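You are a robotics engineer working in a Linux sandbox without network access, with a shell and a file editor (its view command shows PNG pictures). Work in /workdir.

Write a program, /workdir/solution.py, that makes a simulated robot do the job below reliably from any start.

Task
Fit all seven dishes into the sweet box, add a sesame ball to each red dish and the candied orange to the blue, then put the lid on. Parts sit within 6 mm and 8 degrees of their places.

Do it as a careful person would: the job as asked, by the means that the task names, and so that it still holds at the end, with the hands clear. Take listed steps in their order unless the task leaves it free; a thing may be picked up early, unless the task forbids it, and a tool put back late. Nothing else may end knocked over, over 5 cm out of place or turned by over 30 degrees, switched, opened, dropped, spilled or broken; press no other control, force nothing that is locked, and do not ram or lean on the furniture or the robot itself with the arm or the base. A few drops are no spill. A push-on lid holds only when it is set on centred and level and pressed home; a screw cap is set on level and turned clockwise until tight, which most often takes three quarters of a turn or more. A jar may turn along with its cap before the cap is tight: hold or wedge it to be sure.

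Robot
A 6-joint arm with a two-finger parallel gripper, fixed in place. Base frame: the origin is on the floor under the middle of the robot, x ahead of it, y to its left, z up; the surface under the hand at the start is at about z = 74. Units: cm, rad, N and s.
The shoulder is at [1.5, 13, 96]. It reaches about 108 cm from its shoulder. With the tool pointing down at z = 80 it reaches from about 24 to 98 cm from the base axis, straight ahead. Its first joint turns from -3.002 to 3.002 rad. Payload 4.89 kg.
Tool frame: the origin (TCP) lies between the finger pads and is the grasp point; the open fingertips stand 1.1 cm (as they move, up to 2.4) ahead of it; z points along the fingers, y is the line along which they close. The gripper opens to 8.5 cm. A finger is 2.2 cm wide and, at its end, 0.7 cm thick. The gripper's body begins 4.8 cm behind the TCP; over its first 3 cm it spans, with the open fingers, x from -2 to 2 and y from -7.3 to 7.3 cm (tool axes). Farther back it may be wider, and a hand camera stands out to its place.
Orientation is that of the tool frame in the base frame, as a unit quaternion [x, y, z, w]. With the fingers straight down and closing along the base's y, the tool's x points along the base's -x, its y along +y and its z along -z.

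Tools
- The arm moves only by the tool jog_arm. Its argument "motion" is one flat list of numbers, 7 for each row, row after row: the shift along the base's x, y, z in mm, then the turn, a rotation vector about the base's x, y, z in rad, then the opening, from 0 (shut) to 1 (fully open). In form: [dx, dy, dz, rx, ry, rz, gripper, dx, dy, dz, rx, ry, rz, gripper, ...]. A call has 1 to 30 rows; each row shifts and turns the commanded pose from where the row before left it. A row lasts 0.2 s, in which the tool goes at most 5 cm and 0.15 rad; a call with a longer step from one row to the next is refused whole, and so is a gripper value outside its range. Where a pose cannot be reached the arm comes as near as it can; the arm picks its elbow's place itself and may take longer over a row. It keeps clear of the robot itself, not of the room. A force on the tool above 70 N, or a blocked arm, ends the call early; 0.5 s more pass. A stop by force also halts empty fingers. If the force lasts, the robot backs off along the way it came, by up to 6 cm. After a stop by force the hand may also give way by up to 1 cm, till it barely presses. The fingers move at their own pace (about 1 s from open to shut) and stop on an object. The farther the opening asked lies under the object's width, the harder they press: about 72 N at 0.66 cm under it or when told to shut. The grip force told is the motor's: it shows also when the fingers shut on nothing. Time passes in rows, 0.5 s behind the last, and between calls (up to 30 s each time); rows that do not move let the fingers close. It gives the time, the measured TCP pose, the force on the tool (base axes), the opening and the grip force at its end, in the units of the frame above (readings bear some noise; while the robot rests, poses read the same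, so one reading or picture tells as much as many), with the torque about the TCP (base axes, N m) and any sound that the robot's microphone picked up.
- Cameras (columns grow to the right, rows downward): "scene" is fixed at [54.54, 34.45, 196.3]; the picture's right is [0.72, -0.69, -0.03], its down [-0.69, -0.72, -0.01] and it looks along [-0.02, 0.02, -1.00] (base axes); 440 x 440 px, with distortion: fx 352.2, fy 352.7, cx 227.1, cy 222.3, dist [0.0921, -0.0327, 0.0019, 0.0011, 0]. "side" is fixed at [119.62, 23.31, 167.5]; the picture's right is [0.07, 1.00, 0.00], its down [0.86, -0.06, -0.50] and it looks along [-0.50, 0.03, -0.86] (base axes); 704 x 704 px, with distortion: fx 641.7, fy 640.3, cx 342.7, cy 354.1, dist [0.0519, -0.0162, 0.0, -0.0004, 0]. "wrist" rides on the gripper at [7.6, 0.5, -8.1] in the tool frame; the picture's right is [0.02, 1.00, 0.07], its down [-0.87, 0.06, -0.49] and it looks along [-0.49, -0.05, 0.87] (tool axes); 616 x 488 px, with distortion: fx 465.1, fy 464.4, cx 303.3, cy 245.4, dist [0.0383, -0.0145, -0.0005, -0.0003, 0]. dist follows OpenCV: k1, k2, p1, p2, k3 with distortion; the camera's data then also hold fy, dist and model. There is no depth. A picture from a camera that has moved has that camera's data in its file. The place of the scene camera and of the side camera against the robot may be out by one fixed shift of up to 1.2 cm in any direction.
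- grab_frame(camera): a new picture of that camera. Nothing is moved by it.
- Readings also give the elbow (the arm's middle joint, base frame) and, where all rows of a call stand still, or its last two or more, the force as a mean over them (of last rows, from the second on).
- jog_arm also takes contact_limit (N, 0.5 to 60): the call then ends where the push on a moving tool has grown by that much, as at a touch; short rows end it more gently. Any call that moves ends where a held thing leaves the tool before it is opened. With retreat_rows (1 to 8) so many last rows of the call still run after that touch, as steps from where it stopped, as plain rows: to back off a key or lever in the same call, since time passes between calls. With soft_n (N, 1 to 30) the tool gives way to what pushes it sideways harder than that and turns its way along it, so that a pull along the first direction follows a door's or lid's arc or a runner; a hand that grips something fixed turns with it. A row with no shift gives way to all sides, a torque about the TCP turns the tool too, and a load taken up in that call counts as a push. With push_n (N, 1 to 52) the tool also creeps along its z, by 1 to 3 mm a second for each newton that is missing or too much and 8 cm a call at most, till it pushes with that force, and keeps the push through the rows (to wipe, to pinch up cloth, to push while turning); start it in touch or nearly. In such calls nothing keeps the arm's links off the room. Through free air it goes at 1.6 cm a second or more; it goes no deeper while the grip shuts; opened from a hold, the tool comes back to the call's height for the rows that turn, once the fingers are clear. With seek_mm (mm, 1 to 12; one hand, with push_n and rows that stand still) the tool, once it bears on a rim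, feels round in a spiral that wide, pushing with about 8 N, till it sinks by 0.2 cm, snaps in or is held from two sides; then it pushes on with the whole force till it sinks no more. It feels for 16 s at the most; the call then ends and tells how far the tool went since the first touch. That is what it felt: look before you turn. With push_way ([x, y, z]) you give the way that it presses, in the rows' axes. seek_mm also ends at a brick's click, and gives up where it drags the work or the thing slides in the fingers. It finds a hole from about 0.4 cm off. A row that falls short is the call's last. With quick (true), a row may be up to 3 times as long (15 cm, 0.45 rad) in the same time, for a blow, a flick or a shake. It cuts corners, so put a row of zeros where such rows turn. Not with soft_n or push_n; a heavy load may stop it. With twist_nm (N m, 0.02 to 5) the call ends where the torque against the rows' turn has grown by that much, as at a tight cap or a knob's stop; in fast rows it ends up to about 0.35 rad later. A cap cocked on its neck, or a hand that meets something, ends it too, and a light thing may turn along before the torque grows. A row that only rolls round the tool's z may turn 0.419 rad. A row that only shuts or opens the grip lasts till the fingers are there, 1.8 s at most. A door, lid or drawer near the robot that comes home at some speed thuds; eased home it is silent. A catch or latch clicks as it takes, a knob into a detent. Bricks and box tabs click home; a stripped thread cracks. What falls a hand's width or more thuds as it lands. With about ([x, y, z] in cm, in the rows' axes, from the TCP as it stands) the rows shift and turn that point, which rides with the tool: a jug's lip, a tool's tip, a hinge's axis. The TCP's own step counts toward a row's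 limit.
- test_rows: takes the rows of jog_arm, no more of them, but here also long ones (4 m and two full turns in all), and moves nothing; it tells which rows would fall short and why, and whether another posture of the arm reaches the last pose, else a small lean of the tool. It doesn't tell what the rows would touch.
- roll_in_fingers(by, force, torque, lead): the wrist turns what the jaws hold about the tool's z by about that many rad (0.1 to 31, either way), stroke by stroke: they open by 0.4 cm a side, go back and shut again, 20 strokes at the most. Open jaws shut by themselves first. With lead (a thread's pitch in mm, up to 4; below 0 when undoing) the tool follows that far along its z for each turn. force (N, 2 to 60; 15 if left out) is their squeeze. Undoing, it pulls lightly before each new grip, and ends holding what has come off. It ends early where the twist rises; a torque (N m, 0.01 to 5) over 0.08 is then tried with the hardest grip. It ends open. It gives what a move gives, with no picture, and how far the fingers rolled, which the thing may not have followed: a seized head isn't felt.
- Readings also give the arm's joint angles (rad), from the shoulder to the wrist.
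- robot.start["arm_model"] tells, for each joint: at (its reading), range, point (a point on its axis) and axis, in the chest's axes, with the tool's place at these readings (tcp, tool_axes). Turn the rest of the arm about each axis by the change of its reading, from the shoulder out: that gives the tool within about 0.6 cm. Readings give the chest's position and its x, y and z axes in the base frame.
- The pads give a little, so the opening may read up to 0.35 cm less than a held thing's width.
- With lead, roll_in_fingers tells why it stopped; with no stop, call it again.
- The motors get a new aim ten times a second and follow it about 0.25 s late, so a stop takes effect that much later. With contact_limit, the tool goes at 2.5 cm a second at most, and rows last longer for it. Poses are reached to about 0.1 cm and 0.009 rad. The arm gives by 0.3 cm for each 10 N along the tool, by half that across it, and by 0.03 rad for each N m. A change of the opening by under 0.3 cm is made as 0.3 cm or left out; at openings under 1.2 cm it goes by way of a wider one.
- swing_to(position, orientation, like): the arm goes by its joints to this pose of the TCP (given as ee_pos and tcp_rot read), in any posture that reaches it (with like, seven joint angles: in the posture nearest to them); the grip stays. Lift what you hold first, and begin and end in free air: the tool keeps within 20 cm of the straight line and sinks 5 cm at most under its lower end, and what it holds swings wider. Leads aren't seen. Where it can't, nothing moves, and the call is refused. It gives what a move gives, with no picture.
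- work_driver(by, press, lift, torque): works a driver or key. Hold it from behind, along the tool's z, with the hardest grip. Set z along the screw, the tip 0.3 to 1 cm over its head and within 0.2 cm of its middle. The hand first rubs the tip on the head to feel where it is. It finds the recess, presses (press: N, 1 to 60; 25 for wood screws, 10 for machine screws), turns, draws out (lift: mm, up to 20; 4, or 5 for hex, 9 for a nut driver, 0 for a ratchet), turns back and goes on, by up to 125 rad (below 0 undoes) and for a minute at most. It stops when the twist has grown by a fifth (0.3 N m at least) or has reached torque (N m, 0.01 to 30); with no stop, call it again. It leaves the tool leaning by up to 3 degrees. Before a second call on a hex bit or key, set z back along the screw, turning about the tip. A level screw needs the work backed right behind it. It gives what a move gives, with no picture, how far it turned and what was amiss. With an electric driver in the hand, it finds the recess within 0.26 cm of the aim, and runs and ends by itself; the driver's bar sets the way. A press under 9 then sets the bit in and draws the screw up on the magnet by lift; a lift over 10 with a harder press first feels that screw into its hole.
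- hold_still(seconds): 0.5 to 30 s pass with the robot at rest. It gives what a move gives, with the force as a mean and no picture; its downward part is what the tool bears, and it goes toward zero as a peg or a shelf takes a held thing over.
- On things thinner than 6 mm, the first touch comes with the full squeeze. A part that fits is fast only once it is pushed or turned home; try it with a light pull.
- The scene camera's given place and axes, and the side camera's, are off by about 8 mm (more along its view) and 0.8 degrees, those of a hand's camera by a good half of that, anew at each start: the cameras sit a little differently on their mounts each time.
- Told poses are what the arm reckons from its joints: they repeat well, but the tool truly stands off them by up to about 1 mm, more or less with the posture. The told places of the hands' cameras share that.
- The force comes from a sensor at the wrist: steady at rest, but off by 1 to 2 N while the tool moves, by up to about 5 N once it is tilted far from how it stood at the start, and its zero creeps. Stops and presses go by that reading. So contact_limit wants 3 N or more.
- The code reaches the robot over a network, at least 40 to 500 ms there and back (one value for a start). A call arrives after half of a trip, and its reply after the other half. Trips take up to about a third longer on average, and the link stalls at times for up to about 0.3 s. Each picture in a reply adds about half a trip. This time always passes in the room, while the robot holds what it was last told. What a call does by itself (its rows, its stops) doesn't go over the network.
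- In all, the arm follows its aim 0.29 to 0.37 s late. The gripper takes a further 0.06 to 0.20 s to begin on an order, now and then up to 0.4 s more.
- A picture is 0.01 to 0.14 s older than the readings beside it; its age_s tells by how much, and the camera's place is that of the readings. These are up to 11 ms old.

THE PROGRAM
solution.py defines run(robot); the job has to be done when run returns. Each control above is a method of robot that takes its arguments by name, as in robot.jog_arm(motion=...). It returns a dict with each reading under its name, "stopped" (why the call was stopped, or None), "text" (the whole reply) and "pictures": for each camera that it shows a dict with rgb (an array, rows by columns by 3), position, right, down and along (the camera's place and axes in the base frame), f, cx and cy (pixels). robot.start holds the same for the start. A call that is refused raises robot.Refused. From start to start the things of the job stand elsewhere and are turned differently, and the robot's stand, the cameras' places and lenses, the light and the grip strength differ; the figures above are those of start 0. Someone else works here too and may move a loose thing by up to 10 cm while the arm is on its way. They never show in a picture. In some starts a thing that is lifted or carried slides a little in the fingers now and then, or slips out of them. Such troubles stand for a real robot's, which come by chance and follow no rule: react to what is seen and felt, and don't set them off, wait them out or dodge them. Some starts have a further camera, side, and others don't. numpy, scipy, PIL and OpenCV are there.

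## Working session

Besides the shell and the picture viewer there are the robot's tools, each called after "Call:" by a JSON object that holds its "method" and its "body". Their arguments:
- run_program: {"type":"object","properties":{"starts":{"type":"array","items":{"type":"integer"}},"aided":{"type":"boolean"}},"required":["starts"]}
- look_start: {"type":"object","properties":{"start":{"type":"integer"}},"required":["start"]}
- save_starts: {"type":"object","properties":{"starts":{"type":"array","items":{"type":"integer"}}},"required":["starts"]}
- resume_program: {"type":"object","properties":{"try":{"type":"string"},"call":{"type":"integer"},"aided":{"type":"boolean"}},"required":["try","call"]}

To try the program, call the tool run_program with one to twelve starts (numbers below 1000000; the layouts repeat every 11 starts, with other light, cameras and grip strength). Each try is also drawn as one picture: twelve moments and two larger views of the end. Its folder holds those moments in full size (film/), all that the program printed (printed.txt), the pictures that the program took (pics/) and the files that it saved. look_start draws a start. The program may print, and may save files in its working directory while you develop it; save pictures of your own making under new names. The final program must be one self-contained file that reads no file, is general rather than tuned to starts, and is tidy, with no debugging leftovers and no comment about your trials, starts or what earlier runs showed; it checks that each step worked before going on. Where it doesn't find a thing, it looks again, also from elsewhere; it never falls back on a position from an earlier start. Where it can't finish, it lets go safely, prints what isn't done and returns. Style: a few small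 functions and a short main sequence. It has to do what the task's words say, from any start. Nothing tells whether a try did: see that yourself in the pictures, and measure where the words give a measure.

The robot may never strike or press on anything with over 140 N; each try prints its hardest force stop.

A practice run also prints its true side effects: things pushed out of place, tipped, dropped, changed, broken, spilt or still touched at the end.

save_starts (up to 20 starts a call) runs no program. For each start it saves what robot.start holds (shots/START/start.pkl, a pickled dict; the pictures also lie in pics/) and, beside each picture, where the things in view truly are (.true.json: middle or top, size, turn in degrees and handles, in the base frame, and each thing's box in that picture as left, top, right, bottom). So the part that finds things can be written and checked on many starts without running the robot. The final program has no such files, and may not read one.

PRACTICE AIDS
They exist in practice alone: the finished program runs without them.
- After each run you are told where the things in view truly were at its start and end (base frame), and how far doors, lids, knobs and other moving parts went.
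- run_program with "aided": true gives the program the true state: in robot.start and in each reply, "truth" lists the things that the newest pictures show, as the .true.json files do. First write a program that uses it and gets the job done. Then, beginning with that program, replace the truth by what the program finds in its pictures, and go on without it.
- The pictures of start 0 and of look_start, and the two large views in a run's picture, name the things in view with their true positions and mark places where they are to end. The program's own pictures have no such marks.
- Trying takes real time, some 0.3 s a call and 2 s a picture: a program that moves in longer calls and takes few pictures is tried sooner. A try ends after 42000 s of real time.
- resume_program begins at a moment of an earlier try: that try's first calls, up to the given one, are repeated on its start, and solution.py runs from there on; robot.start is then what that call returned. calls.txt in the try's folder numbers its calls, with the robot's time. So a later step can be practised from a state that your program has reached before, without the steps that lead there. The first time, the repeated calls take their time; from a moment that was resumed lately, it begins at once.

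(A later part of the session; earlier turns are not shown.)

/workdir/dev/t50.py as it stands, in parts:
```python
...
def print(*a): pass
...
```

Call:
{"method": "run_program", "body": {"starts": [47311,58202,69104,71239,83417,94561,105705,216839,327951,439074,550197]}}

```text
start 47311: the program ran to its end; ended at 868 s after 516 calls; force stops 0; side effects: none; picture: runs/057_start47311/film.png
truly, at the start (base frame, cm): large dish middle [82.4, 6.4, 75.5], turned 65.0 degrees; large dish middle [96.3, 30.1, 75.5], turned -105.0 degrees; medium dish middle [51.4, 26.3, 75.5], turned -122.0 degrees; small dish middle [75.5, 15.8, 75.5], turned -162.0 degrees; small dish middle [11.6, 74.5, 75.5], turned -75.0 degrees; square dish middle [31.8, 46.5, 75.5], turned 100.0 degrees; slanted dish middle [73.9, 27.4, 75.5], turned 60.0 degrees; sesame ball middle [40.9, 37.5, 75.7], turned -16.0 degrees; sesame ball middle [86.6, 48.4, 75.7], turned 43.0 degrees; candied orange middle [30.1, 58.3, 74.9], turned -113.0 degrees; box lid middle [43.0, 74.1, 77.5], turned -38.0 degrees
truly, at the end (base frame, cm): large dish middle [72.2, 45.6, 76.3], turned 102.0 degrees; large dish middle [66.6, 49.3, 76.3], turned -168.0 degrees; medium dish middle [62.3, 36.5, 76.3], turned 147.0 degrees; small dish middle [68.1, 42.3, 76.3], turned 12.0 degrees; small dish middle [59.5, 47.8, 76.3], turned -78.0 degrees; square dish middle [62.9, 43.7, 76.3], turned 147.0 degrees; slanted dish middle [71.3, 38.3, 76.3], turned 12.0 degrees; sesame ball middle [73.4, 45.8, 76.8], turned -50.0 degrees; sesame ball middle [66.3, 50.4, 76.8], turned 87.0 degrees; candied orange middle [63.0, 43.7, 76.0], turned -145.0 degrees; box lid middle [67.5, 44.6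, 78.3], turned -78.0 degrees; sweet box middle [67.5, 44.6, 75.1], turned -78.0 degrees
The box is packed and closed.

start 58202: the program ran to its end; ended at 866 s after 516 calls; force stops 0; side effects: none; picture: runs/057_start58202/film.png
truly, at the start (base frame, cm): large dish middle [79.5, 36.1, 76.4], turned 163.0 degrees; large dish middle [93.6, 9.3, 76.4], turned -152.0 degrees; medium dish middle [38.2, 13.7, 76.4], turned -45.0 degrees; small dish middle [60.9, 15.8, 76.4], turned 157.0 degrees; small dish middle [23.4, 32.6, 76.4], turned 132.0 degrees; square dish middle [68.8, 7.0, 76.4], turned -80.0 degrees; slanted dish middle [57.2, -2.5, 76.4], turned -63.0 degrees; sesame ball middle [17.0, 72.4, 76.6], turned -77.0 degrees; sesame ball middle [36.6, 42.9, 76.6], turned 48.0 degrees; candied orange middle [26.1, 63.2, 75.8], turned -166.0 degrees; box lid middle [47.5, 69.2, 78.4], turned -111.0 degrees; sweet box middle [50.9, 33.3, 75.9], turned -55.0 degrees
truly, at the end (base frame, cm): large dish middle [54.8, 36.1, 77.1], turned 125.0 degrees; large dish middle [48.1, 37.2, 77.1], turned -144.0 degrees; medium dish middle [49.2, 23.8, 77.1], turned 170.0 degrees; small dish middle [52.3, 31.2, 77.1], turned 35.0 degrees; small dish middle [42.4, 32.9, 77.1], turned -55.0 degrees; square dish middle [47.2, 30.6, 77.1], turned -100.0 degrees; slanted dish middle [56.8, 28.9, 77.1], turned 35.0 degrees; sesame ball middle [47.5, 37.9, 77.7], turned -177.0 degrees; sesame ball middle [55.7, 36.7, 77.7], turned 25.0 degrees; candied orange middle [47.3, 30.6, 76.9], turned 162.0 degrees; box lid middle [50.9, 33.2, 79.1], turned -145.0 degrees; sweet box middle [50.9, 33.3, 75.9], turned -55.0 degrees
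lid: it is not in the fingers
The box is packed and closed.

start 69104: the program ran to its end; ended at 931 s after 557 calls; force stops 0; side effects: none; picture: runs/057_start69104/film.png
truly, at the start (base frame, cm): large dish middle [84.4, 43.3, 75.9], turned 53.0 degrees; large dish middle [90.4, 11.1, 75.9], turned -146.0 degrees; medium dish middle [71.2, 21.4, 75.9], turned 105.0 degrees; small dish middle [26.0, 75.5, 75.9], turned -44.0 degrees; small dish middle [25.1, 49.9, 75.9], turned -26.0 degrees; square dish middle [43.3, 31.0, 75.9], turned -51.0 degrees; slanted dish middle [60.4, 20.1, 75.9], turned -18.0 degrees; sesame ball middle [66.6, 2.6, 76.1], turned -90.0 degrees; sesame ball middle [32.8, 60.5, 76.1], turned 106.0 degrees; candied orange middle [11.5, 62.6, 75.2], turned 133.0 degrees; box lid middle [52.6, 82.6, 78.0], turned 123.0 degrees
truly, at the end (base frame, cm): large dish middle [56.3, 47.3, 76.7], turned -98.0 degrees; large dish middle [62.1, 51.7, 76.7], turned 172.0 degrees; medium dish middle [67.6, 38.4, 76.7], turned -143.0 degrees; small dish middle [64.0, 46.2, 76.7], turned 82.0 degrees; small dish middle [55.5, 39.7, 76.7], turned -8.0 degrees; square dish middle [60.7, 41.7, 76.7], turned -53.0 degrees; slanted dish middle [69.2, 48.1, 76.7], turned 82.0 degrees; sesame ball middle [62.2, 52.9, 77.3], turned 24.0 degrees; sesame ball middle [55.3, 47.6, 77.3], turned 39.0 degrees; candied orange middle [60.8, 41.8, 76.4], turned 58.0 degrees; box lid middle [61.4, 46.7, 78.8], turned 82.0 degrees; sweet box middle [61.4, 46.6, 75.4], turned -8.0 degrees
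first red dish: it is not in the fingers
candied orange: it is no longer where it was
The box is packed and closed.

start 71239: the program ran to its end; ended at 1010 s after 630 calls; force stops 0; side effects: none; picture: runs/057_start71239/film.png
truly, at the start (base frame, cm): large dish middle [86.9, -8.3, 75.0], turned 102.0 degrees; large dish middle [106.1, 7.0, 75.0], turned 175.0 degrees; medium dish middle [102.3, 32.0, 75.0], turned 123.0 degrees; small dish middle [49.2, 47.8, 75.0], turned -98.0 degrees; small dish middle [41.0, 59.3, 75.0], turned 4.0 degrees; square dish middle [80.7, 13.8, 75.0], turned -46.0 degrees; slanted dish middle [90.3, 26.6, 75.0], turned -65.0 degrees; sesame ball middle [61.9, 4.2, 75.2], turned -103.0 degrees; sesame ball middle [53.1, 23.3, 75.2], turned 136.0 degrees; candied orange middle [37.5, 69.8, 74.4], turned 54.0 degrees; box lid middle [59.6, 68.1, 77.0], turned 175.0 degrees
truly, at the end (base frame, cm): large dish middle [67.2, 44.8, 75.8], turned -158.0 degrees; large dish middle [73.4, 42.1, 75.8], turned 113.0 degrees; medium dish middle [65.1, 31.3, 75.8], turned 157.0 degrees; small dish middle [69.8, 38.0, 75.8], turned 23.0 degrees; small dish middle [60.4, 41.9, 75.8], turned -67.0 degrees; square dish middle [64.6, 38.6, 75.8], turned -22.0 degrees; slanted dish middle [73.7, 34.7, 75.8], turned 22.0 degrees; sesame ball middle [66.8, 45.6, 76.3], turned 53.0 degrees; sesame ball middle [74.4, 42.5, 76.3], turned 113.0 degrees; candied orange middle [64.6, 38.6, 75.5], turned 18.0 degrees; box lid middle [68.8, 40.4, 77.8], turned 113.0 degrees; sweet box middle [68.9, 40.4, 74.6], turned -67.0 degrees
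second red dish: it is not in the fingers
inner small dish: it is not in the fingers
medium dish: it is not in the fingers
The box is packed and closed.

start 83417: the program ran to its end; ended at 1022 s after 507 calls; force stops 0; side effects: none; picture: runs/057_start83417/film.png
truly, at the start (base frame, cm): large dish middle [72.3, 29.4, 75.0], turned 71.0 degrees; large dish middle [70.2, 59.6, 75.0], turned -151.0 degrees; medium dish middle [42.5, 77.3, 75.0], turned -76.0 degrees; small dish middle [29.0, 31.6, 75.0], turned 83.0 degrees; small dish middle [51.9, 74.4, 75.0], turned -102.0 degrees; square dish middle [54.0, 29.4, 75.0], turned 155.0 degrees; slanted dish middle [58.8, 48.3, 75.0], turned -158.0 degrees; sesame ball middle [12.6, 53.6, 75.2], turned 1.0 degrees; sesame ball middle [-0.8, 47.8, 75.2], turned 48.0 degrees; candied orange middle [-12.5, 84.9, 74.3], turned 10.0 degrees; box lid middle [9.2, 82.9, 77.2], turned 107.0 degrees; sweet box middle [33.4, 55.3, 74.5], turned -18.0 degrees
truly, at the end (base frame, cm): large dish middle [35.1, 60.4, 75.8], turned 162.0 degrees; large dish middle [28.3, 56.9, 75.8], turned -108.0 degrees; medium dish middle [38.5, 45.6, 75.8], turned -153.0 degrees; small dish middle [26.1, 49.3, 75.8], turned -18.0 degrees; small dish middle [36.0, 54.4, 75.8], turned 72.0 degrees; square dish middle [31.9, 50.4, 75.8], turned -153.0 degrees; slanted dish middle [41.6, 55.4, 75.8], turned -108.0 degrees; sesame ball middle [27.4, 57.2, 76.4], turned -74.0 degrees; sesame ball middle [35.5, 61.5, 76.4], turned 64.0 degrees; candied orange middle [31.9, 50.4, 75.5], turned 26.0 degrees; box lid middle [33.4, 55.3, 78.0], turned 72.0 degrees; sweet box middle [33.4, 55.3, 74.5],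 turned -18.0 degrees
The box is packed and closed.

start 94561: the program ran to its end; ended at 1045 s after 542 calls; force stops 0; side effects: none; picture: runs/057_start94561/film.png
truly, at the start (base frame, cm): large dish middle [62.4, 61.0, 76.1], turned 125.0 degrees; large dish middle [88.6, 36.1, 76.1], turned 69.0 degrees; medium dish middle [60.3, 23.1, 76.1], turned 122.0 degrees; small dish middle [4.1, 79.1, 76.1], turned 37.0 degrees; small dish middle [11.5, 44.1, 76.1], turned 16.0 degrees; square dish middle [74.5, 14.8, 76.1], turned 79.0 degrees; slanted dish middle [66.4, 31.4, 76.1], turned 167.0 degrees; sesame ball middle [23.6, 36.2, 76.3], turned -48.0 degrees; sesame ball middle [49.9, 25.2, 76.3], turned -18.0 degrees; candied orange middle [8.3, 50.4, 75.5], turned -29.0 degrees; box lid middle [27.6, 76.0, 78.1], turned 128.0 degrees; sweet box middle [39.3, 51.2, 75.6], turned -53.0 degrees
truly, at the end (base frame, cm): large dish middle [43.2, 54.1, 76.8], turned 126.0 degrees; large dish middle [36.4, 55.2, 76.8], turned -144.0 degrees; medium dish middle [37.9, 41.5, 76.8], turned 172.0 degrees; small dish middle [40.9, 49.2, 76.8], turned 36.0 degrees; small dish middle [30.8, 50.5, 76.8], turned -54.0 degrees; square dish middle [35.7, 48.5, 76.8], turned 172.0 degrees; slanted dish middle [45.3, 46.9, 76.8], turned -143.0 degrees; sesame ball middle [44.2, 54.8, 77.4], turned -72.0 degrees; sesame ball middle [35.8, 56.1, 77.4], turned 52.0 degrees; candied orange middle [35.7, 48.5, 76.6], turned -73.0 degrees; box lid middle [39.3, 51.2, 78.8], turned 127.0 degrees; sweet box middle [39.3, 51.2, 75.6], turned -53.0 degrees
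first red dish: it is no longer where it was
The box is packed and closed.

start 105705: the program ran to its end; ended at 1095 s after 635 calls; force stops 0; side effects: none; picture: runs/057_start105705/film.png
truly, at the start (base frame, cm): large dish middle [96.8, 18.5, 75.0], turned 17.0 degrees; large dish middle [93.9, 38.7, 75.0], turned 55.0 degrees; medium dish middle [79.0, 50.1, 75.0], turned 152.0 degrees; small dish middle [35.3, 50.6, 75.0], turned -51.0 degrees; small dish middle [22.6, 66.1, 75.0], turned -42.0 degrees; square dish middle [76.2, 6.1, 75.0], turned -53.0 degrees; slanted dish middle [80.3, 30.8, 75.0], turned -82.0 degrees; sesame ball middle [45.5, 25.2, 75.2], turned -102.0 degrees; sesame ball middle [13.4, 77.3, 75.2], turned -23.0 degrees; candied orange middle [27.0, 50.6, 74.4], turned -132.0 degrees; box lid middle [52.8, 76.9, 77.1], turned -108.0 degrees
truly, at the end (base frame, cm): large dish middle [60.1, 50.5, 75.8], turned -176.0 degrees; large dish middle [65.5, 45.7, 75.8], turned 94.0 degrees; medium dish middle [53.7, 37.5, 75.8], turned 139.0 degrees; small dish middle [52.4, 49.9, 75.8], turned -85.0 degrees; small dish middle [60.5, 42.7, 75.8], turned 5.0 degrees; square dish middle [55.5, 45.1, 75.8], turned -41.0 degrees; slanted dish middle [63.4, 38.1, 75.8], turned -176.0 degrees; sesame ball middle [66.5, 45.7, 76.4], turned -155.0 degrees; sesame ball middle [60.1, 51.7, 76.4], turned 15.0 degrees; candied orange middle [55.6, 45.1, 75.6], turned 175.0 degrees; box lid middle [60.5, 45.5, 77.9], turned -86.0 degrees; sweet box middle [60.4, 45.4, 74.5], turned 4.0 degrees
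first red dish: it is no longer where it was
inner small dish: it is not in the fingers
outer small dish: it is not in the fingers
outer small dish: it lies on its side
The box is packed and closed.

start 216839: the program ran to its end; ended at 1059 s after 617 calls; force stops 0; side effects: none; picture: runs/057_start216839/film.png
truly, at the start (base frame, cm): large dish middle [108.0, 13.7, 75.6], turned 170.0 degrees; large dish middle [109.3, -15.9, 75.6], turned 134.0 degrees; medium dish middle [91.0, -5.2, 75.6], turned -79.0 degrees; small dish middle [82.7, -14.7, 75.6], turned -39.0 degrees; small dish middle [59.2, 31.7, 75.6], turned -11.0 degrees; square dish middle [69.5, 65.9, 75.6], turned -121.0 degrees; slanted dish middle [67.4, -7.5, 75.6], turned 116.0 degrees; sesame ball middle [59.9, 13.9, 75.8], turned -175.0 degrees; sesame ball middle [56.0, 63.6, 75.8], turned -146.0 degrees; candied orange middle [46.4, 32.3, 74.9], turned 118.0 degrees; box lid middle [80.4, 44.1, 77.7], turned -168.0 degrees
truly, at the end (base frame, cm): large dish middle [75.8, 19.7, 76.4], turned -159.0 degrees; large dish middle [82.5, 16.6, 76.4], turned 111.0 degrees; medium dish middle [73.3, 5.4, 76.4], turned 155.0 degrees; small dish middle [78.5, 12.3, 76.4], turned 21.0 degrees; small dish middle [68.7, 16.8, 76.4], turned -70.0 degrees; square dish middle [73.0, 13.2, 76.4], turned -114.0 degrees; slanted dish middle [82.6, 8.7, 76.4], turned -159.0 degrees; sesame ball middle [83.6, 17.0, 77.0], turned -124.0 degrees; sesame ball middle [75.5, 20.7, 77.0], turned 100.0 degrees; candied orange middle [73.1, 13.3, 76.1], turned 117.0 degrees; box lid middle [77.6, 14.9, 78.5], turned -159.0 degrees; sweet box middle [77.7, 14.9, 75.1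], turned -69.0 degrees
first red dish: it is not in the fingers
outer small dish: it is not in the fingers
outer small dish: it lies on its side
The box is packed and closed.

start 327951: the program ran to its end; ended at 1000 s after 589 calls; force stops 0; side effects: none; picture: runs/057_start327951/film.png
truly, at the start (base frame, cm): large dish middle [89.1, 50.0, 76.2], turned -14.0 degrees; large dish middle [92.8, 3.6, 76.2], turned -177.0 degrees; medium dish middle [68.6, -0.3, 76.2], turned -169.0 degrees; small dish middle [67.3, 14.0, 76.2], turned -142.0 degrees; small dish middle [37.4, 35.7, 76.2], turned 5.0 degrees; square dish middle [46.7, 42.1, 76.2], turned 8.0 degrees; slanted dish middle [80.8, 19.4, 76.2], turned -83.0 degrees; sesame ball middle [51.3, 24.4, 76.4], turned 144.0 degrees; sesame ball middle [29.2, 62.0, 76.4], turned -7.0 degrees; candied orange middle [26.2, 50.5, 75.5], turned 48.0 degrees; box lid middle [65.0, 67.8, 78.3], turned -56.0 degrees; sweet box middle [66.7, 33.6, 75.7], turned -54.0 degrees
truly, at the end (base frame, cm): large dish middle [63.6, 37.9, 77.0], turned -144.0 degrees; large dish middle [71.0, 36.6, 77.0], turned 126.0 degrees; medium dish middle [65.1, 23.2, 77.0], turned 171.0 degrees; small dish middle [68.3, 31.4, 77.0], turned 36.0 degrees; small dish middle [57.4, 33.1, 77.0], turned -54.0 degrees; square dish middle [62.7, 30.5, 77.0], turned -9.0 degrees; slanted dish middle [73.2, 28.9, 77.0], turned 36.0 degrees; sesame ball middle [71.9, 37.2, 77.6], turned 135.0 degrees; sesame ball middle [63.0, 38.7, 77.6], turned -119.0 degrees; candied orange middle [62.8, 30.6, 76.7], turned 26.0 degrees; box lid middle [66.7, 33.7, 79.1], turned -54.0 degrees; sweet box middle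 [66.7, 33.6, 75.7], turned -54.0 degrees
first red dish: it is not in the fingers
first red dish: it is not in the fingers
blue dish: it is no longer where it was
The box is packed and closed.

start 439074: the program ran to its end; ended at 792 s after 498 calls; force stops 0; side effects: none; picture: runs/057_start439074/film.png
truly, at the start (base frame, cm): large dish middle [77.2, 34.2, 74.6], turned 130.0 degrees; large dish middle [89.7, 25.0, 74.6], turned -47.0 degrees; medium dish middle [83.4, 12.4, 74.6], turned 148.0 degrees; small dish middle [26.4, 44.4, 74.6], turned -92.0 degrees; small dish middle [70.5, 17.3, 74.6], turned -50.0 degrees; square dish middle [54.1, 15.2, 74.6], turned -171.0 degrees; slanted dish middle [80.2, 50.2, 74.6], turned -160.0 degrees; sesame ball middle [30.4, 34.3, 74.7], turned -27.0 degrees; sesame ball middle [34.9, 47.0, 74.7], turned 5.0 degrees; candied orange middle [19.0, 48.0, 73.9], turned -179.0 degrees; box lid middle [37.8, 75.9, 76.6], turned 147.0 degrees; sweet box middle [54.5, 37.2, 74.1], turned -77.0 degrees
truly, at the end (base frame, cm): large dish middle [59.4, 38.2, 75.3], turned 103.0 degrees; large dish middle [53.3, 42.1, 75.3], turned -167.0 degrees; medium dish middle [49.3, 28.7, 75.3], turned 148.0 degrees; small dish middle [46.2, 40.0, 75.3], turned -77.0 degrees; small dish middle [55.1, 34.7, 75.3], turned 14.0 degrees; square dish middle [50.0, 36.1, 75.3], turned -121.0 degrees; slanted dish middle [58.6, 30.8, 75.3], turned -167.0 degrees; sesame ball middle [60.4, 38.4, 75.9], turned -71.0 degrees; sesame ball middle [53.1, 43.2, 75.9], turned 50.0 degrees; candied orange middle [50.0, 36.0, 75.1], turned 127.0 degrees; box lid middle [54.5, 37.2, 77.4], turned 103.0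 degrees; sweet box middle [54.5, 37.2, 74.1], turned -77.0 degrees
second red dish: it is no longer where it was
The box is packed and closed.

start 550197: the program ran to its end; ended at 1009 s after 581 calls; force stops 0; side effects: none; picture: runs/057_start550197/film.png
truly, at the start (base frame, cm): large dish middle [78.5, 65.1, 76.1], turned -52.0 degrees; large dish middle [94.3, 45.8, 76.1], turned -123.0 degrees; medium dish middle [41.3, 37.0, 76.1], turned -23.0 degrees; small dish middle [67.9, 19.4, 76.1], turned -110.0 degrees; small dish middle [24.8, 66.2, 76.1], turned 105.0 degrees; square dish middle [89.4, 23.4, 76.1], turned -17.0 degrees; slanted dish middle [81.2, 37.6, 76.1], turned -29.0 degrees; sesame ball middle [12.6, 73.0, 76.3], turned -10.0 degrees; sesame ball middle [21.7, 89.5, 76.3], turned 6.0 degrees; candied orange middle [33.1, 51.7, 75.4], turned -168.0 degrees; box lid middle [41.5, 80.4, 78.3], turned 55.0 degrees; sweet box middle [55.9, 51.2, 75.6], turned -46.0 degrees
truly, at the end (base frame, cm): large dish middle [59.8, 54.8, 76.9], turned 134.0 degrees; large dish middle [52.1, 55.0, 76.9], turned -136.0 degrees; medium dish middle [55.6, 40.4, 76.9], turned 178.0 degrees; small dish middle [46.5, 49.4, 76.9], turned -46.0 degrees; small dish middle [57.8, 49.2, 76.9], turned 43.0 degrees; square dish middle [52.2, 47.5, 76.9], turned -1.0 degrees; slanted dish middle [63.2, 47.3, 76.9], turned 44.0 degrees; sesame ball middle [60.7, 55.7, 77.5], turned -11.0 degrees; sesame ball middle [51.5, 55.7, 77.5], turned -85.0 degrees; candied orange middle [52.3, 47.6, 76.7], turned 179.0 degrees; box lid middle [55.8, 51.2, 79.2], turned 43.0 degrees; sweet box middle [55.9, 51.2, 75.6], turned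 -46.0 degrees
The box is packed and closed.
```

```bash
cd /workdir && cat > dev/end057.txt <<'E'
47311 72.2 45.6 76.3 102 66.6 49.3 76.3 -168 62.3 36.5 76.3 147 68.1 42.3 76.3 12 59.5 47.8 76.3 -78 62.9 43.7 76.3 147 71.3 38.3 76.3 12 73.4 45.8 76.8 0 66.3 50.4 76.8 0 63.0 43.7 76.0 0 67.5 44.6 78.3 -78 67.5 44.6 75.1 -78
58202 54.8 36.1 77.1 125 48.1 37.2 77.1 -144 49.2 23.8 77.1 170 52.3 31.2 77.1 35 42.4 32.9 77.1 -55 47.2 30.6 77.1 -100 56.8 28.9 77.1 35 47.5 37.9 77.7 0 55.7 36.7 77.7 0 47.3 30.6 76.9 0 50.9 33.2 79.1 -145 50.9 33.3 75.9 -55
69104 56.3 47.3 76.7 -98 62.1 51.7 76.7 172 67.6 38.4 76.7 -143 64.0 46.2 76.7 82 55.5 39.7 76.7 -8 60.7 41.7 76.7 -53 69.2 48.1 76.7 82 62.2 52.9 77.3 0 55.3 47.6 77.3 0 60.8 41.8 76.4 0 61.4 46.7 78.8 82 61.4 46.6 75.4 -8
71239 67.2 44.8 75.8 -158 73.4 42.1 75.8 113 65.1 31.3 75.8 157 69.8 38.0 75.8 23 60.4 41.9 75.8 -67 64.6 38.6 75.8 -22 73.7 34.7 75.8 22 66.8 45.6 76.3 0 74.4 42.5 76.3 0 64.6 38.6 75.5 0 68.8 40.4 77.8 113 68.9 40.4 74.6 -67
83417 35.1 60.4 75.8 162 28.3 56.9 75.8 -108 38.5 45.6 75.8 -153 26.1 49.3 75.8 -18 36.0 54.4 75.8 72 31.9 50.4 75.8 -153 41.6 55.4 75.8 -108 27.4 57.2 76.4 0 35.5 61.5 76.4 0 31.9 50.4 75.5 0 33.4 55.3 78.0 72 33.4 55.3 74.5 -18
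94561 43.2 54.1 76.8 126 36.4 55.2 76.8 -144 37.9 41.5 76.8 172 40.9 49.2 76.8 36 30.8 50.5 76.8 -54 35.7 48.5 76.8 172 45.3 46.9 76.8 -143 44.2 54.8 77.4 0 35.8 56.1 77.4 0 35.7 48.5 76.6 0 39.3 51.2 78.8 127 39.3 51.2 75.6 -53
105705 60.1 50.5 75.8 -176 65.5 45.7 75.8 94 53.7 37.5 75.8 139 52.4 49.9 75.8 -85 60.5 42.7 75.8 5 55.5 45.1 75.8 -41 63.4 38.1 75.8 -176 66.5 45.7 76.4 0 60.1 51.7 76.4 0 55.6 45.1 75.6 0 60.5 45.5 77.9 -86 60.4 45.4 74.5 4
216839 75.8 19.7 76.4 -159 82.5 16.6 76.4 111 73.3 5.4 76.4 155 78.5 12.3 76.4 21 68.7 16.8 76.4 -70 73.0 13.2 76.4 -114 82.6 8.7 76.4 -159 83.6 17.0 77.0 0 75.5 20.7 77.0 0 73.1 13.3 76.1 0 77.6 14.9 78.5 -159 77.7 14.9 75.1 -69
327951 63.6 37.9 77.0 -144 71.0 36.6 77.0 126 65.1 23.2 77.0 171 68.3 31.4 77.0 36 57.4 33.1 77.0 -54 62.7 30.5 77.0 -9 73.2 28.9 77.0 36 71.9 37.2 77.6 0 63.0 38.7 77.6 0 62.8 30.6 76.7 0 66.7 33.7 79.1 -54 66.7 33.6 75.7 -54
439074 59.4 38.2 75.3 103 53.3 42.1 75.3 -167 49.3 28.7 75.3 148 46.2 40.0 75.3 -77 55.1 34.7 75.3 14 50.0 36.1 75.3 -121 58.6 30.8 75.3 -167 60.4 38.4 75.9 0 53.1 43.2 75.9 0 50.0 36.0 75.1 0 54.5 37.2 77.4 103 54.5 37.2 74.1 -77
550197 59.8 54.8 76.9 134 52.1 55.0 76.9 -136 55.6 40.4 76.9 178 46.5 49.4 76.9 -46 57.8 49.2 76.9 43 52.2 47.5 76.9 -1 63.2 47.3 76.9 44 60.7 55.7 77.5 0 51.5 55.7 77.5 0 52.3 47.6 76.7 0 55.8 51.2 79.2 43 55.9 51.2 75.6 -46
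E
python3 dev/check.py dev/end057.txt
python3 - <<'E'
import re
for s in (58202,69104,71239,105705,216839,327951,47311):
    L=[l.split() for l in open(f'/workdir/runs/057_start{s}/calls.txt')]
    p=''.join(l[3][0] for l in L)
    # hover picture, two moves, grip, rest, then a carry that is cut short and the fingers reopened
    print(s,'carries cut short at',[L[m.start()][1] for m in re.finditer(r'gjjjhj+hjjj',p)],'| lost after the look over the box',[L[m.start()][1] for m in re.finditer(r'gjjjhj+hgj{1,2}hjjjj+hgj+hg',p)])
E
md5sum solution.py runs/057_start550197/solution.py
```

```text
47311: size 1.000 dishes 1.7 mm 0 deg dz 0.0 | balls 5.9 mm | orange 1.0 mm | lid 0.0 mm 0 deg, above box 3.20
58202: size 0.997 dishes 1.4 mm 1 deg dz 0.0 | balls 4.6 mm | orange 1.0 mm | lid 1.0 mm 0 deg, above box 3.21
69104: size 1.067 dishes 1.3 mm 0 deg dz 0.0 | balls 5.6 mm | orange 1.4 mm | lid 1.0 mm 0 deg, above box 3.19
71239: size 1.010 dishes 3.0 mm 1 deg dz 0.0 | balls 4.5 mm | orange 0.0 mm | lid 1.0 mm 0 deg, above box 3.17
83417: size 1.117 dishes 2.3 mm 0 deg dz 0.0 | balls 4.8 mm | orange 0.0 mm | lid 0.0 mm 0 deg, above box 3.13
94561: size 1.006 dishes 1.7 mm 1 deg dz 0.0 | balls 6.2 mm | orange 0.0 mm | lid 0.0 mm 0 deg, above box 3.18
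105705: size 1.070 dishes 1.6 mm 1 deg dz 0.0 | balls 5.1 mm | orange 1.0 mm | lid 1.4 mm 0 deg, above box 3.18
216839: size 1.076 dishes 2.4 mm 1 deg dz 0.0 | balls 4.4 mm | orange 1.4 mm | lid 1.0 mm 0 deg, above box 3.16
327951: size 1.090 dishes 1.6 mm 0 deg dz 0.0 | balls 4.2 mm | orange 1.4 mm | lid 1.0 mm 0 deg, above box 3.12
439074: size 1.029 dishes 2.4 mm 1 deg dz 0.0 | balls 5.7 mm | orange 1.0 mm | lid 0.0 mm 0 deg, above box 3.21
550197: size 1.118 dishes 2.3 mm 1 deg dz 0.0 | balls 5.1 mm | orange 1.4 mm | lid 1.0 mm 1 deg, above box 3.22
58202 carries cut short at ['784.6'] | lost after the look over the box []
69104 carries cut short at ['134.5'] | lost after the look over the box []
71239 carries cut short at ['232.6', '329.1', '641.7'] | lost after the look over the box ['124.8', '592.3']
105705 carries cut short at ['349.1', '561.3'] | lost after the look over the box ['170.5']
216839 carries cut short at ['192.6', '531.6'] | lost after the look over the box ['134.1']
327951 carries cut short at ['136.4', '183.5'] | lost after the look over the box []
47311 carries cut short at [] | lost after the look over the box []
96e5a895bf843f20469d57972343709d  solution.py
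96e5a895bf843f20469d57972343709d  runs/057_start550197/solution.py
```

View /workdir/runs/057_start105705/film.png

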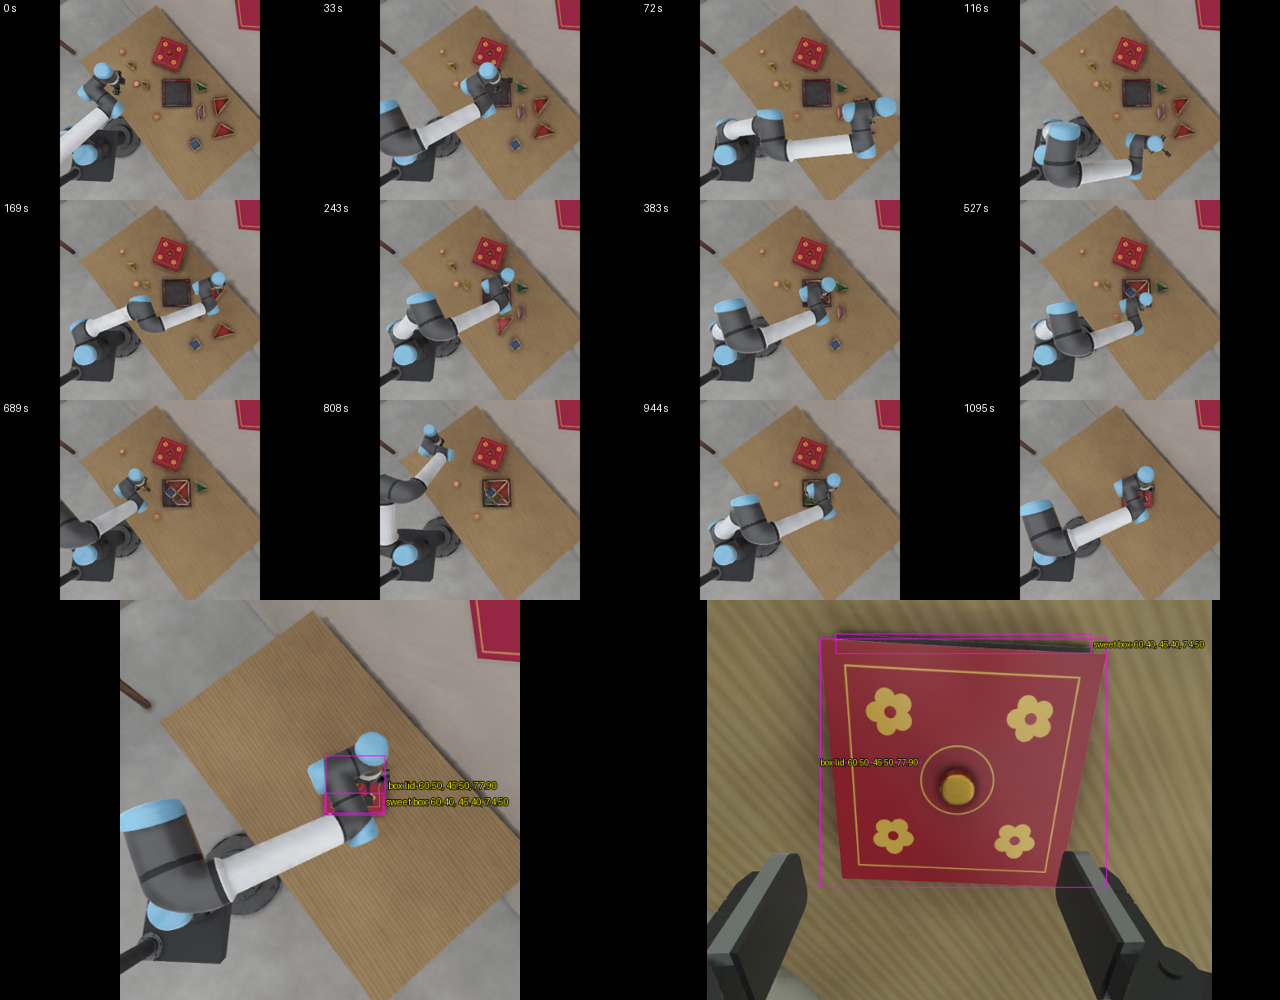

